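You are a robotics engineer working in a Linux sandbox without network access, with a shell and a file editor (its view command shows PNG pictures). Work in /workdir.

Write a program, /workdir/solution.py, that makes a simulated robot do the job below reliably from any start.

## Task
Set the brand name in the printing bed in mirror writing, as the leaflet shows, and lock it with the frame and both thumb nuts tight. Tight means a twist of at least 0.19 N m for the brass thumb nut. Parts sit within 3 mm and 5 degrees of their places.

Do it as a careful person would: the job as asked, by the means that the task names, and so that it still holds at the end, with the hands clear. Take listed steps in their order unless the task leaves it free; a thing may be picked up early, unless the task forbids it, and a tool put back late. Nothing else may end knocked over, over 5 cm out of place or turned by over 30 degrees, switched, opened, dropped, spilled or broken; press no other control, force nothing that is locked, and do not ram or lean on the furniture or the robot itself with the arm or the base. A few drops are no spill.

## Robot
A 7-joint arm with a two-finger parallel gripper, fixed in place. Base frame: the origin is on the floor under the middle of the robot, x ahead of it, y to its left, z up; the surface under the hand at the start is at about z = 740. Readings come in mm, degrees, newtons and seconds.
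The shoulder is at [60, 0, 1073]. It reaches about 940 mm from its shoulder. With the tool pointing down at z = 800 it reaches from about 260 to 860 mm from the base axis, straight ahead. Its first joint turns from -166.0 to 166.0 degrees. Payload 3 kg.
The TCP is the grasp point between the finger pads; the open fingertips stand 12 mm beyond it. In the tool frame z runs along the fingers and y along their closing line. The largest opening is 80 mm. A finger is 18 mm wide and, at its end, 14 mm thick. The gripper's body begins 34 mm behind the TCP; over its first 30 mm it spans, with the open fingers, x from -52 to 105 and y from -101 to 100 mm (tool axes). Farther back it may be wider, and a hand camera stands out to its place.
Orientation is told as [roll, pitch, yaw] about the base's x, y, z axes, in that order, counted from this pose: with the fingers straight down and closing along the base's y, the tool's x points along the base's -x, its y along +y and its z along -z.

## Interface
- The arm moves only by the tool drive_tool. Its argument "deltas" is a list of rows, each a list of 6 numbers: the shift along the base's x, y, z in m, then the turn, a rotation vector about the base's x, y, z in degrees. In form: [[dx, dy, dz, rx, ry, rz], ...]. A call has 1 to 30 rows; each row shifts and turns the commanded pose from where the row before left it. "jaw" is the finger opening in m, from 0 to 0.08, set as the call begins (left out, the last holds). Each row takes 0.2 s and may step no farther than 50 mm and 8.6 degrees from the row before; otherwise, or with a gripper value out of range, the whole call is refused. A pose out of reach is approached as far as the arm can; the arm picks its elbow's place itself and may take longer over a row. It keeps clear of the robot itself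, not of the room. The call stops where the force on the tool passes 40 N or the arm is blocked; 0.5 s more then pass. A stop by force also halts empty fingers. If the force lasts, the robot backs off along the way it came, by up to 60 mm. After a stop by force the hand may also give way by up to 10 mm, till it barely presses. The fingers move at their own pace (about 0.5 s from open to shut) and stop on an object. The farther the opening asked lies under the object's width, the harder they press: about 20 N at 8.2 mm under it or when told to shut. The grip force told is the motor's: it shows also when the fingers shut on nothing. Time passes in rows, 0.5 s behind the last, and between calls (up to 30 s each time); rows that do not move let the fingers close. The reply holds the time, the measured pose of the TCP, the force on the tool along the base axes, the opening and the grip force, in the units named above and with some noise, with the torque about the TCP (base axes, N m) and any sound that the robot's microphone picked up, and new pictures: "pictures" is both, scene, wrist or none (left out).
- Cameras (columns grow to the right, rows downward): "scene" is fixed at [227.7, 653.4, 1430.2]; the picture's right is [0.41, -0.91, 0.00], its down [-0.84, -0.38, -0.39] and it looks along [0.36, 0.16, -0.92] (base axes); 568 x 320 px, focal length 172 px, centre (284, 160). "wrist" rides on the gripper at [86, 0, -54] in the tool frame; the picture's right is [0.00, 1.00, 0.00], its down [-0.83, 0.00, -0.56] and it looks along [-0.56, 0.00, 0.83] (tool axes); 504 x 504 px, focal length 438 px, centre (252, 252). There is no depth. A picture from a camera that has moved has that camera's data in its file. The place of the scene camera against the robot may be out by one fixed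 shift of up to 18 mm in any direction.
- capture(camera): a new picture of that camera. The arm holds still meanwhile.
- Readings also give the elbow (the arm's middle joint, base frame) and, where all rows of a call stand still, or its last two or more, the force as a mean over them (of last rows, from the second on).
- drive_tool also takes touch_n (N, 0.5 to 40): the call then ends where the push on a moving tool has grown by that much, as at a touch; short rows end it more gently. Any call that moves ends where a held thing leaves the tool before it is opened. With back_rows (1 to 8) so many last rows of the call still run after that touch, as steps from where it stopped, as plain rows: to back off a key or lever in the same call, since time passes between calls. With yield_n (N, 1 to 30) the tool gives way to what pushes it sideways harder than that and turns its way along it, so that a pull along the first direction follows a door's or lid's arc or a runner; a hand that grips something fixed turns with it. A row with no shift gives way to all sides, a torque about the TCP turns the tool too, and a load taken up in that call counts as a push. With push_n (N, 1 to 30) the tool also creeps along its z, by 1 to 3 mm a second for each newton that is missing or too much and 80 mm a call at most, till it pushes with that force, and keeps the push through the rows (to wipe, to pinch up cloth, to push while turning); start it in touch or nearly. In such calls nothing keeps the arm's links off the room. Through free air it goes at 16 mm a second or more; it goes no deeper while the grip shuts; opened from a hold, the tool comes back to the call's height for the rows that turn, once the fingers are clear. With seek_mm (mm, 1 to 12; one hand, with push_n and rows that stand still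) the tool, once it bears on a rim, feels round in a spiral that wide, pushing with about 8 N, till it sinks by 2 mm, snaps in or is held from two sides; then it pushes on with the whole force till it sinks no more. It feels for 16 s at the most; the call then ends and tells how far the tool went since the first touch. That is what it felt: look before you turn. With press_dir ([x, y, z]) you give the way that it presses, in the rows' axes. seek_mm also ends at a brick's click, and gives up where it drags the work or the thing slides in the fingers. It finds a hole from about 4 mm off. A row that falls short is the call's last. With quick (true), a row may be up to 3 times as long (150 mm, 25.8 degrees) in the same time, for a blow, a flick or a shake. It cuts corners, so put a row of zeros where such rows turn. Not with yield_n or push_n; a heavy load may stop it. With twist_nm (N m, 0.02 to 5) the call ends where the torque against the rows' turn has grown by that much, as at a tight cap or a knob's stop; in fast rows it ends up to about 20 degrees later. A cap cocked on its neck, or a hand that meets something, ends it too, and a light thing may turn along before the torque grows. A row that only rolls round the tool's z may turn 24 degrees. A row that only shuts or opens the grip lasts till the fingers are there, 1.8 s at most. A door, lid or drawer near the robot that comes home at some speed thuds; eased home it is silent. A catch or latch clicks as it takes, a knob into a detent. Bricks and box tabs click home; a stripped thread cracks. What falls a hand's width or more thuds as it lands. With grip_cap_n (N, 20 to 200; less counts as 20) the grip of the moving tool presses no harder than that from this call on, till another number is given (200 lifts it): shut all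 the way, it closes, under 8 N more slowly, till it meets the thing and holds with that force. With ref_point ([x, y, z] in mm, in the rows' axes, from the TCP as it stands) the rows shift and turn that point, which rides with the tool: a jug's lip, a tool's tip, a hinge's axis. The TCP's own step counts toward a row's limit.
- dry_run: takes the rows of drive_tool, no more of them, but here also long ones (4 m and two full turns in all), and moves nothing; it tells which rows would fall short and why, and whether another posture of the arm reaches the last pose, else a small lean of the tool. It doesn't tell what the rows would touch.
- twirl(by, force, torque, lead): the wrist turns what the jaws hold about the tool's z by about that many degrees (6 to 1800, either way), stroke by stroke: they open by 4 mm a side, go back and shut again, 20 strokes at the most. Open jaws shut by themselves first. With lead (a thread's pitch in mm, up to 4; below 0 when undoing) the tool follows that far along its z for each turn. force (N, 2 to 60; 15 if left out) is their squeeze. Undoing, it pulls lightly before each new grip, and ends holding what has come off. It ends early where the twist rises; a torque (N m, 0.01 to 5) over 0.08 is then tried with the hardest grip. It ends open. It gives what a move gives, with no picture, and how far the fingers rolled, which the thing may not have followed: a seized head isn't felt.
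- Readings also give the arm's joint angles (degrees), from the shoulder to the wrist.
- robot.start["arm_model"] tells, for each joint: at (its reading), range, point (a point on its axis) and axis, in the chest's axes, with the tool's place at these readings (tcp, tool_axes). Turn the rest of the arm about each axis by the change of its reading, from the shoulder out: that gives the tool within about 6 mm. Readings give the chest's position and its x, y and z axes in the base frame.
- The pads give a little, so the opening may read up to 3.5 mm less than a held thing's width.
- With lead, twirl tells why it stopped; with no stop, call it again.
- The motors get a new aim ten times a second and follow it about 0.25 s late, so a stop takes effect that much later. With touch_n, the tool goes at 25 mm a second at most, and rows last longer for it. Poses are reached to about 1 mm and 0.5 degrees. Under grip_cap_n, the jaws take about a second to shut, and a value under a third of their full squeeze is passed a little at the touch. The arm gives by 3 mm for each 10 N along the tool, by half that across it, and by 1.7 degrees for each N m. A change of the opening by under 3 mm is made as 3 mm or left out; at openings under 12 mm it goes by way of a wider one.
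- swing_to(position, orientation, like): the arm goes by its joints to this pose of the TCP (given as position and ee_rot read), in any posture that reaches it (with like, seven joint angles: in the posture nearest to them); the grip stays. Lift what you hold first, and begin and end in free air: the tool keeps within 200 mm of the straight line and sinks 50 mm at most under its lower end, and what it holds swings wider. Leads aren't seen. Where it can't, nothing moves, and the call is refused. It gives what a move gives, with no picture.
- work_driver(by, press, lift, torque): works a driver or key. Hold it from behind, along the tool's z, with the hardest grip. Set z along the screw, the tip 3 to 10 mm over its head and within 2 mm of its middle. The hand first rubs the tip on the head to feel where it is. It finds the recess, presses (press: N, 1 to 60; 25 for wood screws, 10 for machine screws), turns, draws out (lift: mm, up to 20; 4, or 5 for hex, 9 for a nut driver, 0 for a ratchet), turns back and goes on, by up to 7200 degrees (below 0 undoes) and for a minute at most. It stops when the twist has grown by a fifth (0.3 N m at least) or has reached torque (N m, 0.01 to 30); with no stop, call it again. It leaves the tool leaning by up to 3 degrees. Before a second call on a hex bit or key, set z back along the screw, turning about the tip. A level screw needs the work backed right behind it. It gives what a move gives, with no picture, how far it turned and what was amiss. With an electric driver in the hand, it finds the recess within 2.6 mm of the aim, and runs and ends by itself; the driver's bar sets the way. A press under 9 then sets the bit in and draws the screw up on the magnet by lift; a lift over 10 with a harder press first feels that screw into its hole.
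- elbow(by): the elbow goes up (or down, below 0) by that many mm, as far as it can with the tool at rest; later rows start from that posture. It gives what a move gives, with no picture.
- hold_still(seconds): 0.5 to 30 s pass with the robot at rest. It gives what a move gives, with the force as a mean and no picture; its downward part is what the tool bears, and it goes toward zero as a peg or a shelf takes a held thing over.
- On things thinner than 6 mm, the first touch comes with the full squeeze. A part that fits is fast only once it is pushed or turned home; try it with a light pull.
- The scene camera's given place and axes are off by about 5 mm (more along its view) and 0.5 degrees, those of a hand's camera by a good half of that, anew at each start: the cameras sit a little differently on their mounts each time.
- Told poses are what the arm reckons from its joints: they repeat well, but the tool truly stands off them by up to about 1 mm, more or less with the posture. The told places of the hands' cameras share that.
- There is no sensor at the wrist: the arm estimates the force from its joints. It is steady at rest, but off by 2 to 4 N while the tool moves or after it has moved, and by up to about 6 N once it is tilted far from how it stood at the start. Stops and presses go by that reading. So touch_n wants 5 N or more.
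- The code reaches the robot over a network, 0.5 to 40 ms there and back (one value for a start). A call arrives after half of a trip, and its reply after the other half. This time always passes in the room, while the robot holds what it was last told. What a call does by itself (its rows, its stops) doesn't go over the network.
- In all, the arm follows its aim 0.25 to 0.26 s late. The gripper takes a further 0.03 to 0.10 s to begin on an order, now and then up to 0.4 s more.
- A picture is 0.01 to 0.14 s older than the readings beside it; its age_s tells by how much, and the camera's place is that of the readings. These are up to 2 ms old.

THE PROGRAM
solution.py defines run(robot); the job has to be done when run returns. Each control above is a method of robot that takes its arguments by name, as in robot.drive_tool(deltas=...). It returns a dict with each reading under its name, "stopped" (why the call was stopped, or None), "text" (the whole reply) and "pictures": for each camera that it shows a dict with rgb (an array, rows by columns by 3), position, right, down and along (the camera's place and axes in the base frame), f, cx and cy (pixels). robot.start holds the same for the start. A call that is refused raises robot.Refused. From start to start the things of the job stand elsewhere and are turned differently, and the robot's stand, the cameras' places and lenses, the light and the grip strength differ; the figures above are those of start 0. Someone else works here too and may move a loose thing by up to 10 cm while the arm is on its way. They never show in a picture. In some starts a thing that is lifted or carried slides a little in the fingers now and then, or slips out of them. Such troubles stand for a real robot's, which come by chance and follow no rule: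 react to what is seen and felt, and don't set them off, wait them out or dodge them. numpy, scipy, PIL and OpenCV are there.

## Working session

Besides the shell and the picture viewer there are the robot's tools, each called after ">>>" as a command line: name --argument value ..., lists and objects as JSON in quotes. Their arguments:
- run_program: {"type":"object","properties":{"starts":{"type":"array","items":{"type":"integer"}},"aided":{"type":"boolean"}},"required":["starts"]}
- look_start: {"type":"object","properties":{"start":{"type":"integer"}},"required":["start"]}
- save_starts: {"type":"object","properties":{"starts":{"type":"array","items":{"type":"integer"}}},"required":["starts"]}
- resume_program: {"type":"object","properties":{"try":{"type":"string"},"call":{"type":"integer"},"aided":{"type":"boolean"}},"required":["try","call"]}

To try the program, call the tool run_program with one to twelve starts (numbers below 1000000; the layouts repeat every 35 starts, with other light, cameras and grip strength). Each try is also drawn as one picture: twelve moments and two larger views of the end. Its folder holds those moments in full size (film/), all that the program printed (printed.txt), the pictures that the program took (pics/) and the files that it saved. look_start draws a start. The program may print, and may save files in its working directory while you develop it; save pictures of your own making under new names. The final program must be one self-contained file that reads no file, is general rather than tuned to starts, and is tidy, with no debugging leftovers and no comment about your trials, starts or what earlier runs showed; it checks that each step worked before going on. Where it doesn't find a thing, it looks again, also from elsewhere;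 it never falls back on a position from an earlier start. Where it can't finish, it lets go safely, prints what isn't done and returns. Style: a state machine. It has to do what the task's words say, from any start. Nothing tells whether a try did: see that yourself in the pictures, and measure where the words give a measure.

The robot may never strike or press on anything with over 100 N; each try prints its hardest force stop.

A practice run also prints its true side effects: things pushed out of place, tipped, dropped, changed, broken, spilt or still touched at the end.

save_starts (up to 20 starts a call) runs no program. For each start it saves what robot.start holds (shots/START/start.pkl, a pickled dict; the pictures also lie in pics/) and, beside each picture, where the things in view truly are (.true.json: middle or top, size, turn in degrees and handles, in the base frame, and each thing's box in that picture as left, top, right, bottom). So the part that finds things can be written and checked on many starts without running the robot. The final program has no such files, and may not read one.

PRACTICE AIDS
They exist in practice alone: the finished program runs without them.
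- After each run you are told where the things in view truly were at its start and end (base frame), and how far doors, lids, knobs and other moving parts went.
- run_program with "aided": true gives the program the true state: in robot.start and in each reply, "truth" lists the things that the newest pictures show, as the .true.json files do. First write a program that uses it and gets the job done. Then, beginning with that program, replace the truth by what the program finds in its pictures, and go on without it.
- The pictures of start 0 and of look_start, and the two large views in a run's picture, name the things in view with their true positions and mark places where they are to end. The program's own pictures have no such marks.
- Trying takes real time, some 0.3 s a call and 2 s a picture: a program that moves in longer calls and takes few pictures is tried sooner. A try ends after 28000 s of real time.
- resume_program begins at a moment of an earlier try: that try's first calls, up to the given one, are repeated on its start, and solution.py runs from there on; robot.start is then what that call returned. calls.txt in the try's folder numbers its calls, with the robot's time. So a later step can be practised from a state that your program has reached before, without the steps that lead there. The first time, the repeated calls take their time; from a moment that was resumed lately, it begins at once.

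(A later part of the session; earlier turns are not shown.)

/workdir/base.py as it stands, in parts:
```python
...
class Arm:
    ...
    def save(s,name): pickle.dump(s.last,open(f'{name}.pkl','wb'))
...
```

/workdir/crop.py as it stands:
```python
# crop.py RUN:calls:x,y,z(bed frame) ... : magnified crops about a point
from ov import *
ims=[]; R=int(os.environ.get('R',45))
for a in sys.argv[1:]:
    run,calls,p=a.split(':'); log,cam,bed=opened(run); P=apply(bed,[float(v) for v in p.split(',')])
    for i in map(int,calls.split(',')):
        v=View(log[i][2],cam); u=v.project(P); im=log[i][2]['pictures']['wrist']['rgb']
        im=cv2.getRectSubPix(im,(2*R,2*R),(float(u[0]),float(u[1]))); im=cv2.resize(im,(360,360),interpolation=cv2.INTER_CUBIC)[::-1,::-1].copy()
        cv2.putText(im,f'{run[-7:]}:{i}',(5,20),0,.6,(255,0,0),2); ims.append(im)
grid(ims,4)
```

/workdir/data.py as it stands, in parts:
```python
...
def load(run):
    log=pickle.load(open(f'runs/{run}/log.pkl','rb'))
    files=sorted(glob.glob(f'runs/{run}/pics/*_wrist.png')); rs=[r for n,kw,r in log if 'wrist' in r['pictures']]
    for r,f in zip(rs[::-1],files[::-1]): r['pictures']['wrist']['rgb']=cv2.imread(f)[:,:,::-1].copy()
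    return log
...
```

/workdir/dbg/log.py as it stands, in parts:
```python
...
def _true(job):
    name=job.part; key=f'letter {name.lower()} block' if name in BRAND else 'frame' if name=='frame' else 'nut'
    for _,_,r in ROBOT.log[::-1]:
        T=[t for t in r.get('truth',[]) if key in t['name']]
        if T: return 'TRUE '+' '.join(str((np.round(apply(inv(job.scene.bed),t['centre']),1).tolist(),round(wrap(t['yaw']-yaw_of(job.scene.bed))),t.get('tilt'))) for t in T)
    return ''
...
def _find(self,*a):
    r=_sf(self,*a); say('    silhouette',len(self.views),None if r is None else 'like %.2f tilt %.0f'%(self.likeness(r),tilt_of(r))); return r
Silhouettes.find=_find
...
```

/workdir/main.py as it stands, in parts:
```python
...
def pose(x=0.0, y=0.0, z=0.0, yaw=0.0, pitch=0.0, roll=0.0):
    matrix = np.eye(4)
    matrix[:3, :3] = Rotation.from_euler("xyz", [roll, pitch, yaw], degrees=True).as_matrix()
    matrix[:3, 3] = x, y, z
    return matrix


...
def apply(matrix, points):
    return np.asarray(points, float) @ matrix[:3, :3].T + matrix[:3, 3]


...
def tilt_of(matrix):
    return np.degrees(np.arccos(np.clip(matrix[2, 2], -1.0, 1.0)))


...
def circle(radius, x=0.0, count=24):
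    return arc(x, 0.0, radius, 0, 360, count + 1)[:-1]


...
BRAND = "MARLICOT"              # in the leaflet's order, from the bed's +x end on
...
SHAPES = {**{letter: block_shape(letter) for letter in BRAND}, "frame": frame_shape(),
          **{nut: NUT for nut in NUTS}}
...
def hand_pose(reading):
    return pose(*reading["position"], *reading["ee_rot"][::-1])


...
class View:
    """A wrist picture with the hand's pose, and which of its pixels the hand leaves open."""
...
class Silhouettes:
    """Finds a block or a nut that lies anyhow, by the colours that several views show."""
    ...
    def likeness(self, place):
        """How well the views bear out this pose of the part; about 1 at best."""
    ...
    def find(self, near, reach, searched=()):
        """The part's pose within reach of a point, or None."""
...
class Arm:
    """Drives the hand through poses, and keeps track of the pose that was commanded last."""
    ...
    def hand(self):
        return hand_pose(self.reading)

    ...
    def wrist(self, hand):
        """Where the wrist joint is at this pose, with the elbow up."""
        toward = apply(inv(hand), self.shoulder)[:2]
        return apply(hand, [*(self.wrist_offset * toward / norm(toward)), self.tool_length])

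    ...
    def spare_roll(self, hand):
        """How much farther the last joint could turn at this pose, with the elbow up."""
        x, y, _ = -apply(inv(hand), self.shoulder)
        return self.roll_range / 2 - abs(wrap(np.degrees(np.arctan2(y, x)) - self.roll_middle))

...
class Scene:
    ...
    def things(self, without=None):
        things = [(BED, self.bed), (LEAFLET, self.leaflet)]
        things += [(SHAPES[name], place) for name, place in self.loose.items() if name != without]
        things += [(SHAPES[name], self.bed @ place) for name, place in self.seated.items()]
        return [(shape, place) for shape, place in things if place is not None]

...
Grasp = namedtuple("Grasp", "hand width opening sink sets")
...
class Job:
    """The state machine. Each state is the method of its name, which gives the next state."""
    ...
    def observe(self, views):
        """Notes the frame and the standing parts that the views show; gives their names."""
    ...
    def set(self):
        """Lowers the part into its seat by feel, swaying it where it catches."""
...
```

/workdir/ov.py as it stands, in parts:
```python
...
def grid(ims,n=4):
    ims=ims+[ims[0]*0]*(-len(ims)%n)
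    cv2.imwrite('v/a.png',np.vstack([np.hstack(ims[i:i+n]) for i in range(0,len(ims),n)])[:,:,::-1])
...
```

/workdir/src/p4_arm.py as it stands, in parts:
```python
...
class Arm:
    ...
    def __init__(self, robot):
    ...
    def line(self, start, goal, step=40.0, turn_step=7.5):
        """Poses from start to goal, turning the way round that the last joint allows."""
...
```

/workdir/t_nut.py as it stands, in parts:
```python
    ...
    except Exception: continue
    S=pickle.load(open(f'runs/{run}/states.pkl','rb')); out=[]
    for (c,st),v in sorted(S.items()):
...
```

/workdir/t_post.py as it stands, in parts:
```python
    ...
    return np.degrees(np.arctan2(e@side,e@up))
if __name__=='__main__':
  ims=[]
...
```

```bash
cd /workdir && python3 - <<'E'
import pickle,glob,numpy as np
from main import *
np.set_printoptions(suppress=True,precision=2,linewidth=200)
log=pickle.load(open('runs/027_start7/log.pkl','rb')); m=log[0][2]['arm_model']
for k in m: print(k,np.array(m[k]) if k!='about' and not isinstance(m[k],str) else m[k])
rows=[]
for r in sorted(glob.glob('runs/02[2367]_*')):
    log=pickle.load(open(r+'/log.pkl','rb'))
    class R: start=log[0][2]
    arm=Arm(R)
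    J=np.array([x[2]['joint angles'] for x in log]); k=J[:,5].argmin(); h=hand_pose(log[k][2])
    print(r[5:],'j6 min',J[k],'tilt %.0f'%tilt_of(h),'r %.0f'%norm(h[:2,3]-arm.shoulder[:2]),'|j5|max',abs(J[:,4]).max(),'j4max',J[:,3].max())
E
```

```text
at [ 24.87  -2.15   0.23 135.4    0.02  46.72  25.1 ]
range [[-164.  164.]
 [ -99.   99.]
 [-164.  164.]
 [   6.  174.]
 [-164.  164.]
 [ -33.  179.]
 [-209.  119.]]
point [[ 60.    0.    0. ]
 [ 60.    0.    0. ]
 [ 49.2  -5.  315.8]
 [123.9  30.  318.9]
 [428.4 172.6 115.8]
 [428.4 172.6 115.8]
 [508.1 209.9   8.9]]
axis [[ 0.    0.    1.  ]
 [-0.42  0.91  0.  ]
 [-0.03 -0.02  1.  ]
 [-0.42  0.91 -0.  ]
 [ 0.66  0.31 -0.69]
 [-0.42  0.91  0.  ]
 [ 0.    0.   -1.  ]]
slides [False False False False False False False]
tcp [508.2 210.  -91.1]
tool_axes [[-1.  0. -0.]
 [ 0.  1.  0.]
 [ 0.  0. -1.]]
022_start0 j6 min [ 51.1  21.9  -4.1 147.2   8.4  11.1  56.6] tilt 0 r 435 |j5|max 72.9 j4max 149.9
022_start19 j6 min [  7.5  25.   10.2 141.3 -17.5  14.8 -54.1] tilt 0 r 466 |j5|max 41.8 j4max 144.2
022_start22 j6 min [ 42.1  27.8  10.9 139.3 -20.4  14.2  11.5] tilt 0 r 472 |j5|max 69.0 j4max 142.5
022_start27 j6 min [ 28.2  35.7  -5.6 126.9  -9.1   6.3  32.9] tilt 12 r 571 |j5|max 56.9 j4max 143.6
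022_start30 j6 min [ 40.5  20.8   9.1 150.6 -20.7   9.4 -55.8] tilt 0 r 413 |j5|max 58.0 j4max 153.6
022_start32 j6 min [  47.5   60.9   24.4   81.4  -65.5    8.7 -139.6] tilt 38 r 796 |j5|max 72.1 j4max 142.3
022_start33 j6 min [ 38.2  22.2  -7.6 146.8  13.7  11.6 -32.5] tilt 0 r 437 |j5|max 41.1 j4max 149.4
022_start34 j6 min [ 87.2  46.5  -0.9 109.9 -37.9  -7.8  30.7] tilt 30 r 679 |j5|max 58.4 j4max 172.3
022_start4 j6 min [  7.   32.7  20.8 139.2 -66.1   2.9  24.9] tilt 12 r 467 |j5|max 86.5 j4max 150.3
022_start6 j6 min [  -0.2   23.2    9.4  145.3  -17.7   12.1 -151.3] tilt 0 r 443 |j5|max 43.4 j4max 148.1
022_start8 j6 min [118.8  50.6 -44.4 112.9 -88.6   4.9 -32.7] tilt 45 r 619 |j5|max 88.6 j4max 158.1
022_start9 j6 min [ 68.8  29.2  14.3 132.9 -20.7  19.8 -20.6] tilt 0 r 509 |j5|max 78.5 j4max 137.7
023_start1 j6 min [ 50.6 -14.8  51.6 133.   13.8  57.   93.7] tilt 0 r 483 |j5|max 15.4 j4max 133.0
023_start19 j6 min [  9.9  24.7   8.2 141.5 -14.   14.1 -56.8] tilt 0 r 466 |j5|max 49.5 j4max 144.2
023_start2 j6 min [ 70.9 -21.2  17.2 151.4   8.1  49.2  81.7] tilt 0 r 399 |j5|max 8.4 j4max 151.4
023_start25 j6 min [  26.2   13.6   -3.9  168.2  -22.8   -1.9 -117.2] tilt 0 r 308 |j5|max 88.8 j4max 173.5
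023_start26 j6 min [ 29.2  22.    6.5 152.9 -25.4   5.8  20.7] tilt 0 r 393 |j5|max 64.8 j4max 157.0
023_start27 j6 min [  27.9   48.5    0.1  101.5  -69.7   -1.  -112. ] tilt 30 r 690 |j5|max 70.1 j4max 143.6
023_start3 j6 min [  48.8   19.8    2.2  152.3   -4.5    7.9 -143.3] tilt 0 r 407 |j5|max 64.9 j4max 154.8
023_start30 j6 min [ 44.6  20.4   6.3 151.  -15.1   8.9 -60.3] tilt 0 r 413 |j5|max 59.6 j4max 153.6
023_start33 j6 min [ 34.   22.   -4.6 146.9   8.5  11.3 -28.5] tilt 0 r 437 |j5|max 51.4 j4max 149.6
023_start7 j6 min [ 17.2  16.4 -18.3 162.8  71.9   5.2 -39.8] tilt 0 r 300 |j5|max 87.7 j4max 172.3
023_start8 j6 min [ 85.7  59.3 -19.1  76.7 -50.1  12.4 -96. ] tilt 45 r 820 |j5|max 52.2 j4max 158.1
023_start9 j6 min [ 69.6  29.2  13.6 133.  -20.5  19.5 -20.4] tilt 0 r 508 |j5|max 73.3 j4max 136.3
026_start1 j6 min [ 35.9  55.8   9.5  89.5   6.1  14.5 -30.5] tilt 23 r 751 |j5|max 45.8 j4max 139.8
026_start10 j6 min [ 36.9  21.2   1.9 148.9  -4.1   9.8 -30.9] tilt 0 r 427 |j5|max 46.9 j4max 151.6
026_start11 j6 min [ 27.5  21.4   9.5 149.  -19.4  10.4  -9.7] tilt 0 r 422 |j5|max 68.0 j4max 152.0
026_start12 j6 min [ 38.4  18.6   3.9 154.9 -10.1   6.5  81.7] tilt 0 r 391 |j5|max 43.6 j4max 157.6
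026_start13 j6 min [ 34.4  20.4   6.5 150.8 -14.1   9.1 -78.9] tilt 0 r 414 |j5|max 53.6 j4max 153.6
026_start14 j6 min [  60.3   23.2    0.1  144.    -0.4   12.9 -104.5] tilt 0 r 454 |j5|max 32.3 j4max 153.6
026_start15 j6 min [ 53.   27.2   2.7 135.7  -4.   17.1 -41.7] tilt 0 r 498 |j5|max 44.1 j4max 146.4
026_start16 j6 min [ 71.5  17.3  -2.5 158.8  10.9   3.9 -54.8] tilt 0 r 369 |j5|max 39.8 j4max 162.0
026_start17 j6 min [ 62.9  21.1  -5.6 151.3  14.4   8.1  21.5] tilt 0 r 410 |j5|max 43.0 j4max 154.4
026_start2 j6 min [ 53.   22.5   3.5 147.   -7.8  10.5 -34.3] tilt 0 r 436 |j5|max 47.4 j4max 151.4
026_start27 j6 min [  16.3   49.    15.8  102.2  -54.6   11.8 -133.8] tilt 23 r 692 |j5|max 54.6 j4max 143.6
026_start5 j6 min [ 44.6  27.7   2.4 134.7  -3.6  17.7 -32.1] tilt 0 r 503 |j5|max 39.3 j4max 150.4
027_start0 j6 min [  9.3  40.7  32.7 141.6  24.4 -32.  -40.2] tilt 32 r 525 |j5|max 158.1 j4max 152.8
027_start18 j6 min [ 86.2  38.9 -19.1 123.8 -49.2  -1.2  77.5] tilt 22 r 584 |j5|max 55.6 j4max 142.3
027_start20 j6 min [ -14.2   48.    65.8  160.3   47.8  -19.7 -123.4] tilt 29 r 367 |j5|max 163.9 j4max 173.7
027_start21 j6 min [ 73.8  28.2   0.  133.5  -0.7  18.   41. ] tilt 0 r 510 |j5|max 30.4 j4max 135.5
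027_start23 j6 min [ 62.9  32.3 -48.  160.7 -45.2 -25.4  67. ] tilt 15 r 366 |j5|max 163.7 j4max 170.6
027_start24 j6 min [ 35.3  29.5  -9.1 143.7  16.5  -4.1  10.9] tilt 12 r 481 |j5|max 134.7 j4max 152.7
027_start25 j6 min [ -82.5   61.3   50.8  165.2 -159.4    0.3 -141.5] tilt 53 r 260 |j5|max 164.1 j4max 173.7
027_start28 j6 min [ 97.7  40.7 -35.8 140.8 -21.2 -26.1  52. ] tilt 31 r 531 |j5|max 161.8 j4max 159.4
027_start29 j6 min [ 44.8  22.   -0.8 153.2   3.4   4.8 -94.4] tilt 0 r 397 |j5|max 153.1 j4max 163.3
027_start3 j6 min [  60.1   19.8   -5.2  152.2   13.3    8.1 -156.8] tilt 0 r 406 |j5|max 39.7 j4max 155.0
027_start31 j6 min [ 63.9  29.   -6.5 130.5   8.7  20.5  95.2] tilt 0 r 526 |j5|max 55.7 j4max 142.2
027_start7 j6 min [-31.   17.   22.7 168.8   6.6  -5.2  95.9] tilt 6 r 308 |j5|max 146.1 j4max 173.7
```

```bash
cd /workdir && cat > t_bend.py <<'E'
import pickle,glob,numpy as np
from main import *
import matplotlib; matplotlib.use('Agg'); import matplotlib.pyplot as plt
def bend(arm,hand,U,F):
    way=arm.wrist(hand)-arm.shoulder; d=min(norm(way),U+F)
    dip=np.degrees(np.arccos((d*d+F*F-U*U)/(2*d*F))-np.arctan2(way[2],norm(way[:2])))
    x,y,z=pose(yaw=-np.degrees(np.arctan2(way[1],way[0])))[:3,:3]@hand[:3,2]
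    return np.degrees(np.arctan2(z,-x))-dip-12.1, np.degrees(np.arcsin(y))
rows=[]
for r in sorted(glob.glob('runs/02[2367]_*')):
    log=pickle.load(open(r+'/log.pkl','rb'))
    class R: start=log[0][2]
    arm=Arm(R); P=np.array(R.start['arm_model']['point']); U,F=norm(P[3]-P[1]),norm(P[5]-P[3])
    for i,x in enumerate(log):
        h=hand_pose(x[2]); J=x[2]['joint angles']; b,s=bend(arm,h,U,F)
        rows.append((b,s,J[4],J[5],J[2],'out of reach' in x[2]['text'],int(r[5:8]),int(r.split('start')[1]),i,tilt_of(h),arm.spare_roll(h),164-abs(J[6]+45)))
A=np.array(rows,float); np.save('v/bend.npy',A)
f,ax=plt.subplots(1,3,figsize=(18,6))
k=(abs(A[:,1])<3)&(abs(A[:,2])<10); ax[0].plot(A[k,0],A[k,3],'.'); ax[0].grid()
c=ax[1].scatter(A[:,0],A[:,1],c=abs(A[:,2]),s=8,cmap='jet'); plt.colorbar(c); o=A[:,5]>0; ax[1].plot(A[o,0],A[o,1],'kx'); ax[1].grid()
c=ax[2].scatter(A[:,10],A[:,11],c=abs(A[:,1]),s=8,cmap='jet'); ax[2].grid()
plt.savefig('v/a.png',dpi=80)
for run in sorted(set(map(tuple,A[:,6:8]))):
    B=A[(A[:,6:8]==run).all(1)]; k=B[:,0].argmin()
    if B[k,0]<0: print(run,'bend %.0f side %.0f j5 %.0f j6 %.0f call %d tilt %.0f'%tuple(B[k,[0,1,2,3,8,9]]),'oor',int(B[:,5].sum()))
E
python3 t_bend.py
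```

```text
Traceback (most recent call last):
  File "/workdir/t_bend.py", line 3, in <module>
    import matplotlib; matplotlib.use('Agg'); import matplotlib.pyplot as plt
    ^^^^^^^^^^^^^^^^^
ModuleNotFoundError: No module named 'matplotlib'
```

View /workdir/v/a.png

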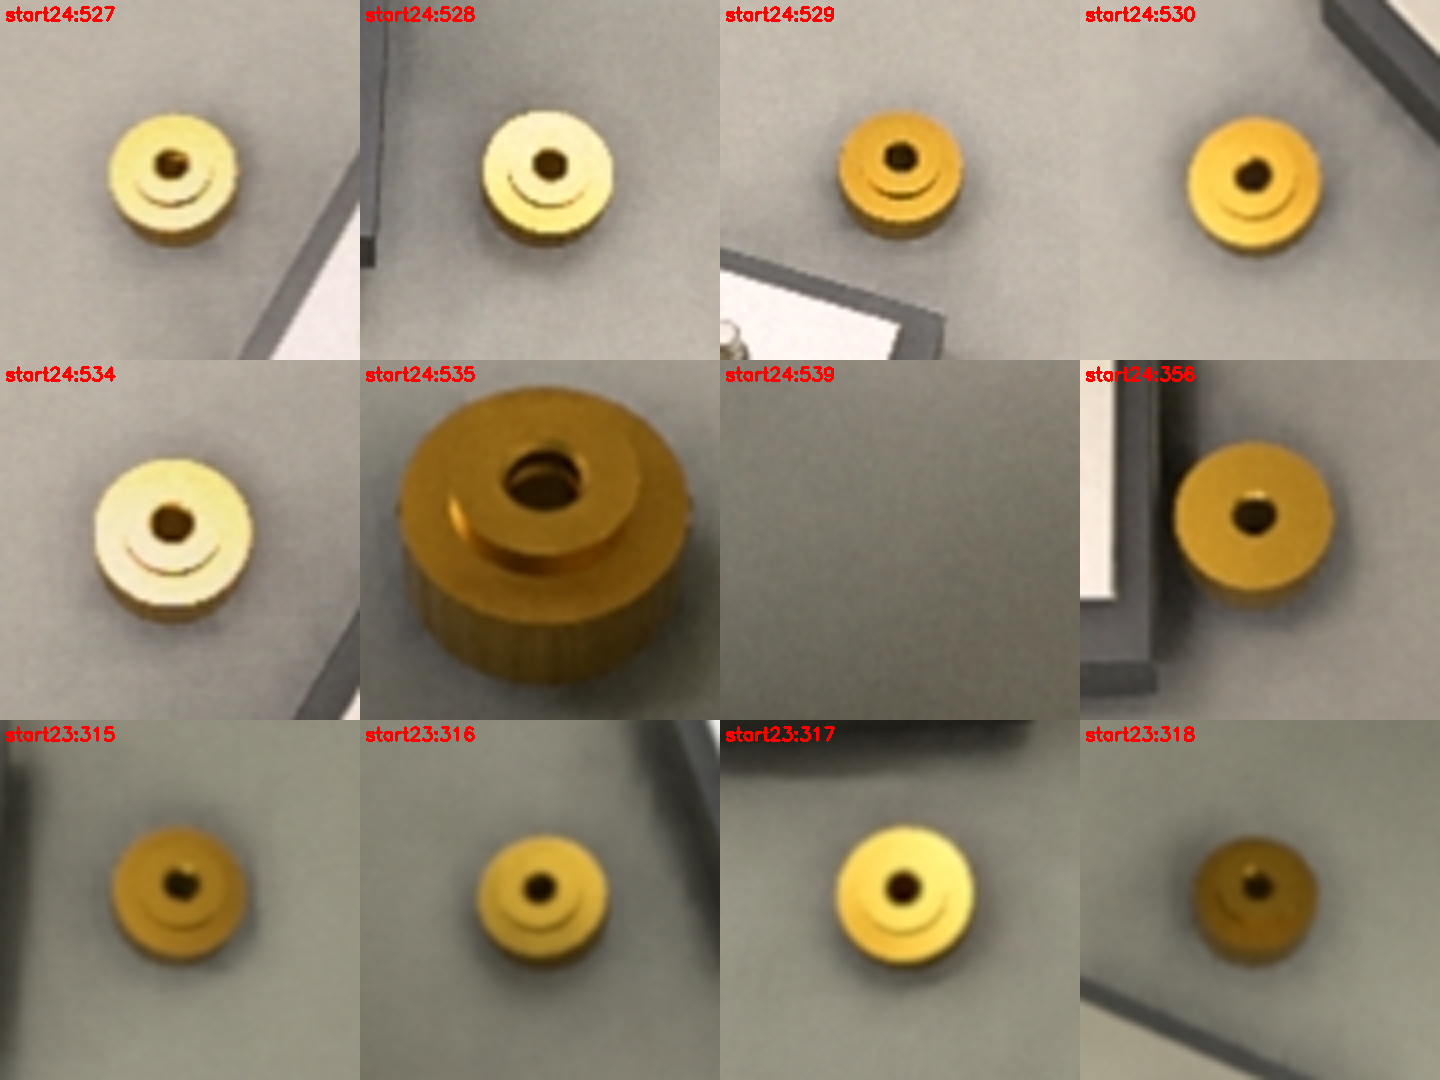

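```bash
cd /workdir && cat > plot.py <<'E'
import cv2,numpy as np
def scatter(x,y,c=None,xr=None,yr=None,marks=None,title='',W=520):
    xr=xr or (x.min(),x.max()); yr=yr or (y.min(),y.max()); im=np.full((W,W,3),255,np.uint8)
    X=lambda v:int((v-xr[0])/(xr[1]-xr[0])*(W-1)); Y=lambda v:int((yr[1]-v)/(yr[1]-yr[0])*(W-1))
    for r,f,h in ((xr,X,0),(yr,Y,1)):
        st=10**np.floor(np.log10(r[1]-r[0])-0.3); st*=2 if (r[1]-r[0])/st>12 else 1
        for g in np.arange(np.ceil(r[0]/st)*st,r[1],st):
            p=((0,f(g)),(W,f(g))) if h else ((f(g),0),(f(g),W)); cv2.line(im,*p,(215,215,215)); cv2.putText(im,'%g'%g,(2,f(g)-2) if h else (f(g)+2,W-4),0,.4,(0,0,0))
    cols=np.zeros((len(x),3),int) if c is None else cv2.applyColorMap(np.uint8(255*np.clip(c,0,1))[:,None],cv2.COLORMAP_JET)[:,0,::-1].astype(int)
    for k in (range(len(x)) if c is None else np.argsort(c)): cv2.circle(im,(X(x[k]),Y(y[k])),2,tuple(map(int,cols[k])),-1)
    if marks is not None:
        for a,b in zip(x[marks],y[marks]): cv2.drawMarker(im,(X(a),Y(b)),(0,0,0),1,9)
    cv2.putText(im,title,(40,15),0,.5,(0,0,0)); return im
def save(ims): cv2.imwrite('v/a.png',np.hstack(ims)[:,:,::-1])
E
python3 - <<'E'
s=open('t_bend.py').read()
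s=s.replace("import matplotlib; matplotlib.use('Agg'); import matplotlib.pyplot as plt","from plot import *")
a=s.index('f,ax='); b=s.index('for run in sorted(set')
s=s[:a]+'''k=(abs(A[:,1])<3)&(abs(A[:,2])<10)
save([scatter(A[k,0],A[k,3],title='bend vs j6'),scatter(A[:,0],A[:,1],abs(A[:,2])/170,marks=A[:,5]>0,title='bend, side, |j5|'),scatter(A[:,10],A[:,11],abs(A[:,1])/50,marks=A[:,5]>0,title='spare roll model/true, side')])
'''+s[b:]
open('t_bend.py','w').write(s)
E
python3 t_bend.py
```

```text
(np.float64(22.0), np.float64(4.0)) bend -5 side -5 j5 -67 j6 3 call 197 tilt 12 oor 0
(np.float64(22.0), np.float64(8.0)) bend -20 side 31 j5 -89 j6 5 call 108 tilt 45 oor 0
(np.float64(22.0), np.float64(32.0)) bend -1 side -2 j5 -72 j6 11 call 230 tilt 37 oor 0
(np.float64(22.0), np.float64(34.0)) bend -9 side -1 j5 -38 j6 -8 call 84 tilt 30 oor 0
(np.float64(23.0), np.float64(7.0)) bend -3 side 0 j5 72 j6 5 call 127 tilt 0 oor 0
(np.float64(23.0), np.float64(25.0)) bend -4 side 0 j5 88 j6 22 call 108 tilt 0 oor 0
(np.float64(23.0), np.float64(27.0)) bend -8 side 3 j5 -70 j6 -1 call 161 tilt 30 oor 0
(np.float64(27.0), np.float64(0.0)) bend -62 side 7 j5 -155 j6 42 call 277 tilt 53 oor 0
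(np.float64(27.0), np.float64(7.0)) bend -72 side 17 j5 -146 j6 65 call 128 tilt 53 oor 29
(np.float64(27.0), np.float64(18.0)) bend -5 side 11 j5 -49 j6 -1 call 274 tilt 22 oor 0
(np.float64(27.0), np.float64(20.0)) bend -76 side 1 j5 -164 j6 44 call 352 tilt 51 oor 9
(np.float64(27.0), np.float64(23.0)) bend -68 side -0 j5 -160 j6 48 call 228 tilt 53 oor 0
(np.float64(27.0), np.float64(24.0)) bend -54 side 26 j5 -135 j6 44 call 78 tilt 53 oor 0
(np.float64(27.0), np.float64(25.0)) bend -77 side 1 j5 -164 j6 44 call 133 tilt 49 oor 17
(np.float64(27.0), np.float64(28.0)) bend -62 side 16 j5 -145 j6 44 call 201 tilt 53 oor 0
(np.float64(27.0), np.float64(29.0)) bend -63 side 12 j5 -148 j6 44 call 238 tilt 53 oor 0
```

View /workdir/v/a.png

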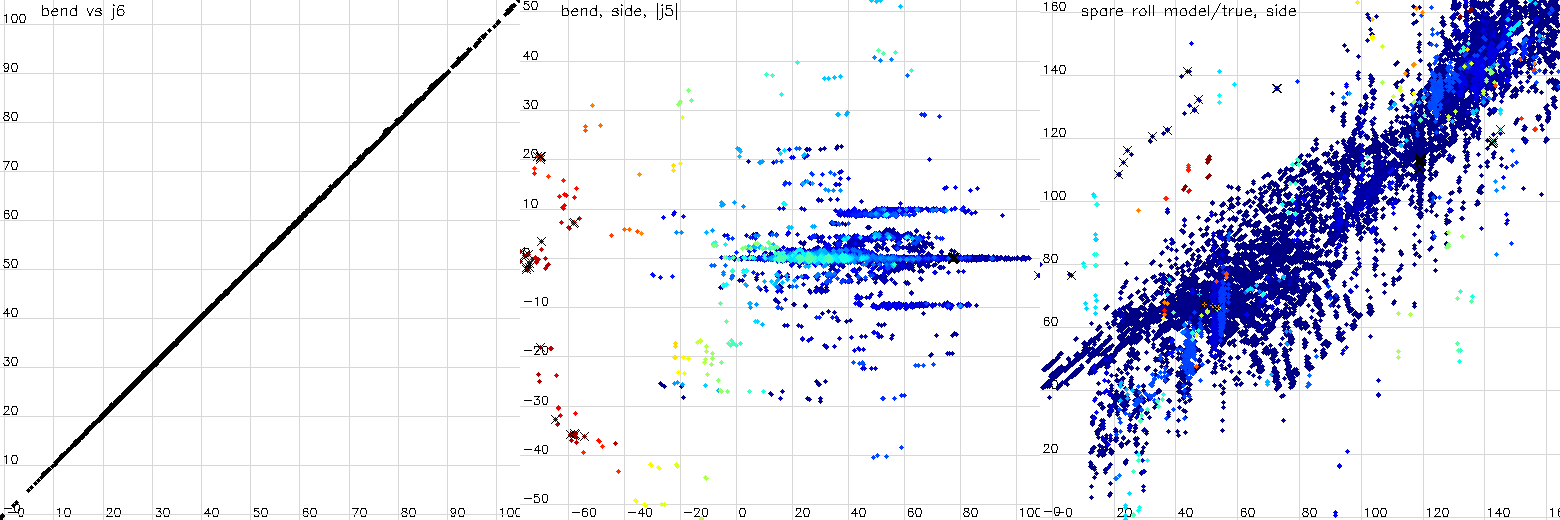

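```bash
cd /workdir && rm -rf src_v4 && cp -r src src_v4 && cat > t_sil3.py <<'E'
# offline test of the search on all logged SEARCH states
from data import *
import sys,time,multiprocessing as mp
def cases(pat):
    for r in sorted(glob.glob('runs/'+pat)):
        if not os.path.exists(r+'/states.pkl'): continue
        for k in pickle.load(open(r+'/states.pkl','rb')):
            if k[1]=='search': yield r[5:],k[0]
def restore(run,call,state='search'):
    import zlib
    S=pickle.load(open(f'runs/{run}/states.pkl','rb')); log=load(run)
    job_vars,grasp,scene_vars,told,mount,arm_vars,v,tried=pickle.loads(S[call,state])
    class R: start=log[0][2]
    job=Job(R); vars(job).update(job_vars); vars(job.scene).update(scene_vars); job.camera.told_mount,job.camera.mount=told,mount
    job.grasp=grasp and Grasp(*grasp); job.planner.tried=tried; sc=job.scene; job.arm.aim=arm_vars['aim']; job.arm.reading=log[call][2]
    if v is not None:
        steps=np.arange(0,1401.,5); g=np.meshgrid(steps,sc.LEVELS-4,steps); sc.cells=v[0]+np.stack([g[0],g[2],g[1]],-1)
        sc.votes=np.frombuffer(zlib.decompress(v[2]),np.int8).reshape(v[1])/2.
    end=min([k[0] for k in S if k[0]>call],default=len(log)-1)
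    R=[x[2] for x in log[call+1:end+1] if 'wrist' in x[2]['pictures']]
    return job,[View(r,job.camera) for r in R],log[:end+1]
def truth(job,log):
    name=job.part; key=f'letter {name.lower()} block' if name in BRAND else 'frame' if name=='frame' else 'nut'
    return [t for _,_,r in log[-4:] for t in r.get('truth',[]) if key in t['name']]
def one(a):
    run,call=a
    try: job,V,log=restore(run,call)
    except Exception as e: return None
    if job.part=='frame' or len(V)<2: return None
    sc=job.scene; name=job.part; near=sc.loose[name][:3,3]; T=truth(job,log); t0=time.time()
    seen=name in job.observe(V)
    P0=sc.loose.pop(name)
    f=Silhouettes(V,SHAPES[name],sc) if len(sys.argv)>0 and 'scene' in Silhouettes.__init__.__code__.co_varnames else Silhouettes(V,SHAPES[name],sc.things(),sc.table)
    P=f.find(near,180); out=f'{run}:{call} {name[:6]:6} '
    def cmp(P):
        c=apply(P,[0,0,16 if name in BRAND else 7]); t=min(T,key=lambda t:norm(t['centre']-c)) if T else None
        return 'tilt %3.0f'%tilt_of(P)+(' err %5.1f dtilt %4.0f'%(norm(t['centre']-c),tilt_of(P)-t['tilt']) if t else ' NO TRUTH')
    out+=('seen '+cmp(P0) if seen else '').ljust(36)+' | '+('None' if P is None else 'like %.2f '%f.likeness(P)+cmp(P)).ljust(42)
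    return out+' | '+' '.join(sorted({'%s t%d'%(np.round(apply(inv(sc.bed),t['centre'])).astype(int),t['tilt']) for t in T[-2:]}))[:60]+' %.0fs'%(time.time()-t0)
if __name__=='__main__':
    C=[c for p in sys.argv[1:] for c in ([(p.split(':')[0],int(p.split(':')[1]))] if ':' in p else cases(p))]
    with mp.Pool() as p:
        for o in p.imap(one,C):
            if o: print(o,flush=True)
E
nproc; export OMP_NUM_THREADS=1; time python3 t_sil3.py '02[2367]_*' > v/sil_old.txt; cat v/sil_old.txt
```

```text
2
022_start19:59 A      seen tilt   0 err   0.6 dtilt    0   | like 0.78 tilt   1 err   1.2 dtilt    1    | [-237 -160   16] t0 3s
022_start27:49 A      seen tilt   0 err   1.1 dtilt    0   | like 0.97 tilt   2 err   1.3 dtilt    2    | [-11 -83  16] t0 2s
022_start27:78 R      seen tilt   0 err   0.8 dtilt    0   | like 0.97 tilt   3 err   1.2 dtilt    3    | [ -19 -102   16] t0 2s
022_start30:30 M      seen tilt   0 err   1.1 dtilt    0   | like 0.96 tilt   1 err   1.2 dtilt    1    | [-337  -12   15] t0 1s
022_start32:32 M                                           | like 0.59 tilt  89 err   0.6 dtilt   -1    | [-324  -75   15] t90 5s
022_start34:33 M      seen tilt   0 err   0.8 dtilt    0   | like 0.95 tilt   2 err   1.0 dtilt    2    | [-223 -103   16] t0 1s
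022_start34:46 M      seen tilt   0 err   0.4 dtilt    0   | like 0.95 tilt   1 err   0.6 dtilt    1    | [-268 -176   16] t0 1s
022_start9:76 R      seen tilt   0 err   0.7 dtilt    0   | like 1.00 tilt   1 err   1.3 dtilt    1    | [202  25  15] t0 1s
023_start25:358 second seen tilt   0 err   0.6 dtilt    0   | like 0.57 tilt 158 err   4.3 dtilt  158    | [-534  -94    9] t0 [131   0  34] t0 4s
023_start25:374 second seen tilt   0 err   0.7 dtilt    0   | None                                       | [-191 -113    7] t0 [131   0  34] t0 5s
023_start27:293 first  seen tilt   0 err   0.7 dtilt    0   | like 0.72 tilt 105 err   7.6 dtilt  105    | [-228   36    7] t0 [-535  -91    9] t0 4s
023_start7:33 M      seen tilt   0 err   0.7 dtilt    0   | like 0.92 tilt   2 err   1.7 dtilt    2    | [-218   68   16] t0 2s
023_start9:80 R      seen tilt   0 err   1.0 dtilt    0   | like 1.03 tilt   2 err   1.6 dtilt    2    | [224  86  15] t0 2s
026_start10:83 L      seen tilt   0 err   0.4 dtilt    0   | like 0.89 tilt   1 err   1.1 dtilt    1    | [182 135  16] t0 1s
026_start13:180 T      seen tilt   0 err   1.0 dtilt    0   | like 0.88 tilt   2 err   1.5 dtilt    2    | [ 101 -153   16] t0 1s
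026_start15:46 M      seen tilt   0 err   1.5 dtilt    0   | like 0.85 tilt   1 err   1.3 dtilt    1    | [-270  -94   16] t0 5s
026_start15:170 O      seen tilt   0 err   0.4 dtilt    0   | like 0.96 tilt   1 err   0.5 dtilt    1    | [231   0  16] t0 2s
026_start15:208 T      seen tilt   0 err   0.3 dtilt    0   | like 0.67 tilt   1 err   0.7 dtilt    1    | [ -67 -111   16] t0 4s
026_start17:197 T      seen tilt   0 err   0.7 dtilt    0   | like 0.74 tilt   3 err   1.1 dtilt    3    | [ -96 -109   16] t0 5s
027_start0:89 L                                           | None                                       | [ 105 -112   25] t50 5s
027_start0:104 L                                           | like 0.62 tilt  96 err 545.4 dtilt   46    | [ 105 -112   25] t50 1s
027_start0:115 L                                           | like 0.63 tilt 100 err 546.1 dtilt   50    | [ 105 -112   25] t50 1s
027_start0:126 L                                           | like 0.63 tilt  98 err 545.7 dtilt   48    | [ 105 -112   25] t50 1s
027_start0:137 L                                           | like 0.63 tilt 101 err 546.5 dtilt   51    | [ 105 -112   25] t50 1s
027_start0:148 L                                           | like 0.64 tilt  87 err 549.1 dtilt   37    | [ 105 -112   25] t50 1s
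027_start0:158 L                                           | None                                       | [ 105 -112   25] t50 2s
027_start0:172 L                                           | like 0.77 tilt  54 err   1.9 dtilt    4    | [ 105 -112   25] t50 3s
027_start0:262 O                                           | like 0.90 tilt  92 err   0.9 dtilt    2    | [-74 -32  33] t90 2s
027_start0:397 first                                       | like 0.74 tilt  93 err   0.7 dtilt    3    | [-206   19    6] t0 [226   7  12] t90 5s
027_start0:591 second                                      | None                                       | [-156  270   12] t90 [130   0  33] t0 5s
027_start0:619 second                                      | None                                       | [-156  270   12] t90 [130   0  33] t0 5s
027_start18:38 M                                           | like 1.05 tilt  13 err   1.0 dtilt   -1    | [72  1 32] t14 1s
027_start18:97 R                                           | like 0.99 tilt   1 err   1.3 dtilt    1    | [ 11 -28  37] t0 2s
027_start18:178 C                                           | like 0.82 tilt  90 err   1.1 dtilt    0    | [-265   -9   10] t90 4s
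027_start18:318 first                                       | None                                       | [ 567  448 -734] t180 [-215  -42    6] t0 5s
027_start18:336 first                                       | None                                       | [ 567  448 -734] t180 [-215  -42    6] t0 6s
027_start18:354 first                                       | None                                       | [ 567  448 -734] t180 [-215  -42    6] t0 5s
027_start18:372 first                                       | None                                       | [ 567  448 -734] t180 [-215  -42    6] t0 5s
027_start20:79 A                                           | like 0.94 tilt  15 err   0.5 dtilt    0    | [42  0 33] t15 2s
027_start20:168 I                                           | like 0.88 tilt  90 err   1.1 dtilt   -0    | [  89 -117    6] t90 2s
027_start20:189 I                                           | like 0.81 tilt  94 err   0.8 dtilt    4    | [  94 -118    6] t90 3s
027_start20:209 I                                           | like 0.81 tilt  95 err   1.1 dtilt    5    | [  90 -115    6] t90 2s
027_start20:230 I                                           | like 0.80 tilt  93 err   1.0 dtilt    3    | [  87 -115    6] t90 2s
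027_start20:251 I                                           | like 0.80 tilt  93 err   0.6 dtilt    3    | [  88 -117    6] t90 2s
027_start20:271 I                                           | like 0.80 tilt  88 err   1.3 dtilt   -2    | [  91 -116    6] t90 2s
027_start20:291 I                                           | like 0.79 tilt  90 err   1.1 dtilt    0    | [  91 -116    6] t90 2s
027_start20:312 I                                           | like 0.80 tilt  92 err   1.3 dtilt    2    | [  91 -117    6] t90 2s
027_start20:332 I                                           | like 0.81 tilt  90 err   0.3 dtilt   -0    | [  87 -118    6] t90 4s
027_start21:38 M                                           | None                                       | [69 12 37] t70 4s
027_start23:48 M                                           | like 1.06 tilt  14 err   0.8 dtilt   -0    | [65  1 32] t14 1s
027_start23:217 T                                           | like 0.82 tilt  91 err   1.1 dtilt    1    | [ -62 -155    9] t90 5s
027_start23:314 first  seen tilt   0 err   1.3 dtilt -180   | like 0.75 tilt 172 err   2.1 dtilt   -8    | [-186 -133    6] t0 [188   7   6] t180 5s
027_start23:328 first  seen tilt   0 err   1.8 dtilt -180   | like 0.80 tilt 176 err   1.6 dtilt   -4    | [-185 -132    6] t0 [228 -13   6] t180 5s
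027_start23:339 first  seen tilt   0 err   1.9 dtilt -180   | None                                       | [-185 -132    6] t0 [228 -13   6] t180 5s
027_start23:368 M      seen tilt   0 err  12.6 dtilt    0   | like 0.77 tilt   3 err   2.3 dtilt    3    | [76  0 27] t0 6s
027_start23:376 M      seen tilt   0 err  12.5 dtilt    0   | like 0.76 tilt   4 err   1.2 dtilt    4    | [76  0 27] t0 6s
027_start23:434 first  seen tilt   0 err   1.9 dtilt -180   | None                                       | [-185 -133    6] t0 [228 -13   6] t180 5s
027_start23:445 first  seen tilt   0 err   1.9 dtilt -180   | None                                       | [-186 -133    6] t0 [228 -14   6] t180 5s
027_start23:456 first  seen tilt   0 err   2.0 dtilt -180   | None                                       | [-186 -132    6] t0 [228 -13   6] t180 5s
027_start23:467 first  seen tilt   0 err   2.2 dtilt -180   | None                                       | [-185 -133    6] t0 [228 -13   6] t180 5s
027_start23:478 first  seen tilt   0 err   2.0 dtilt -180   | None                                       | [-186 -132    6] t0 [227 -13   6] t180 5s
027_start24:66 A                                           | like 0.97 tilt  88 err   2.3 dtilt    0    | [17 -2 29] t88 1s
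027_start24:195 C                                           | like 0.98 tilt  19 err   1.6 dtilt   -0    | [-73  -5  33] t19 2s
027_start24:348 first  seen tilt   0 err   1.8 dtilt    0   | None                                       | [169 -11   6] t0 5s
027_start24:526 second seen tilt   0 err   2.3 dtilt -180   | None                                       | [-184   17    6] t180 [132  -1  33] t0 5s
027_start24:594 second seen tilt   0 err   2.5 dtilt -180   | None                                       | [-221   45    6] t180 [131  -1  33] t0 5s
027_start25:116 I                                           | like 0.80 tilt 102 err   1.2 dtilt    0    | [-13 -78  20] t102 5s
027_start28:172 O                                           | like 0.87 tilt 146 err   0.4 dtilt    3    | [-19  63  21] t143 4s
027_start28:179 O                                           | like 0.85 tilt 144 err   0.6 dtilt    1    | [-19  63  21] t143 5s
027_start28:186 O                                           | like 0.86 tilt 142 err   1.1 dtilt   -1    | [-19  63  21] t143 2s
027_start28:207 O                                           | like 0.85 tilt 178 err   1.7 dtilt   -2    | [-21 -54  16] t180 2s
027_start28:230 O                                           | like 0.82 tilt  99 err   1.1 dtilt   -3    | [ -37 -111   20] t102 3s
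027_start28:346 first  seen tilt   0 err   0.5 dtilt    0   | None                                       | [-167  163    7] t0 [159 -47   7] t0 5s
027_start28:521 second seen tilt   0 err   0.6 dtilt    0   | None                                       | [-152   85    7] t0 [130   0  34] t0 5s
027_start29:58 A                                           | like 0.86 tilt 177 err   0.8 dtilt   -3    | [  17 -148   15] t180 1s
027_start29:79 A                                           | like 0.83 tilt 100 err   1.1 dtilt   -2    | [  -2 -137   19] t102 1s
027_start29:223 O                                           | like 0.94 tilt  90 err   0.3 dtilt    0    | [-93   7  33] t90 2s
027_start29:369 first  seen tilt   0 err   0.9 dtilt    0   | None                                       | [167 -11   6] t0 5s
027_start29:560 second seen tilt   0 err   0.7 dtilt    0   | None                                       | [-166   30    6] t0 [131   0  33] t0 5s
027_start3:68 A                                           | like 1.05 tilt   1 err   0.8 dtilt    1    | [ 1  1 38] t0 1s
027_start31:66 A                                           | like 1.06 tilt  13 err   0.9 dtilt   -2    | [30 -1 33] t15 1s
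027_start31:131 L                                           | None                                       | [57 -3 54] t90 4s
027_start7:35 M      seen tilt   0 err  13.2 dtilt    0   | like 1.04 tilt   2 err   1.3 dtilt    2    | [-54   2  28] t0 1s
027_start7:103 R                                           | like 0.81 tilt  92 err   2.0 dtilt    2    | [  53 -112   11] t90 5s
027_start7:116 R                                           | like 0.90 tilt  91 err   1.3 dtilt    1    | [ 132 -145   11] t90 1s
real	4m16.491s
user	8m7.010s
sys	0m6.574s
```

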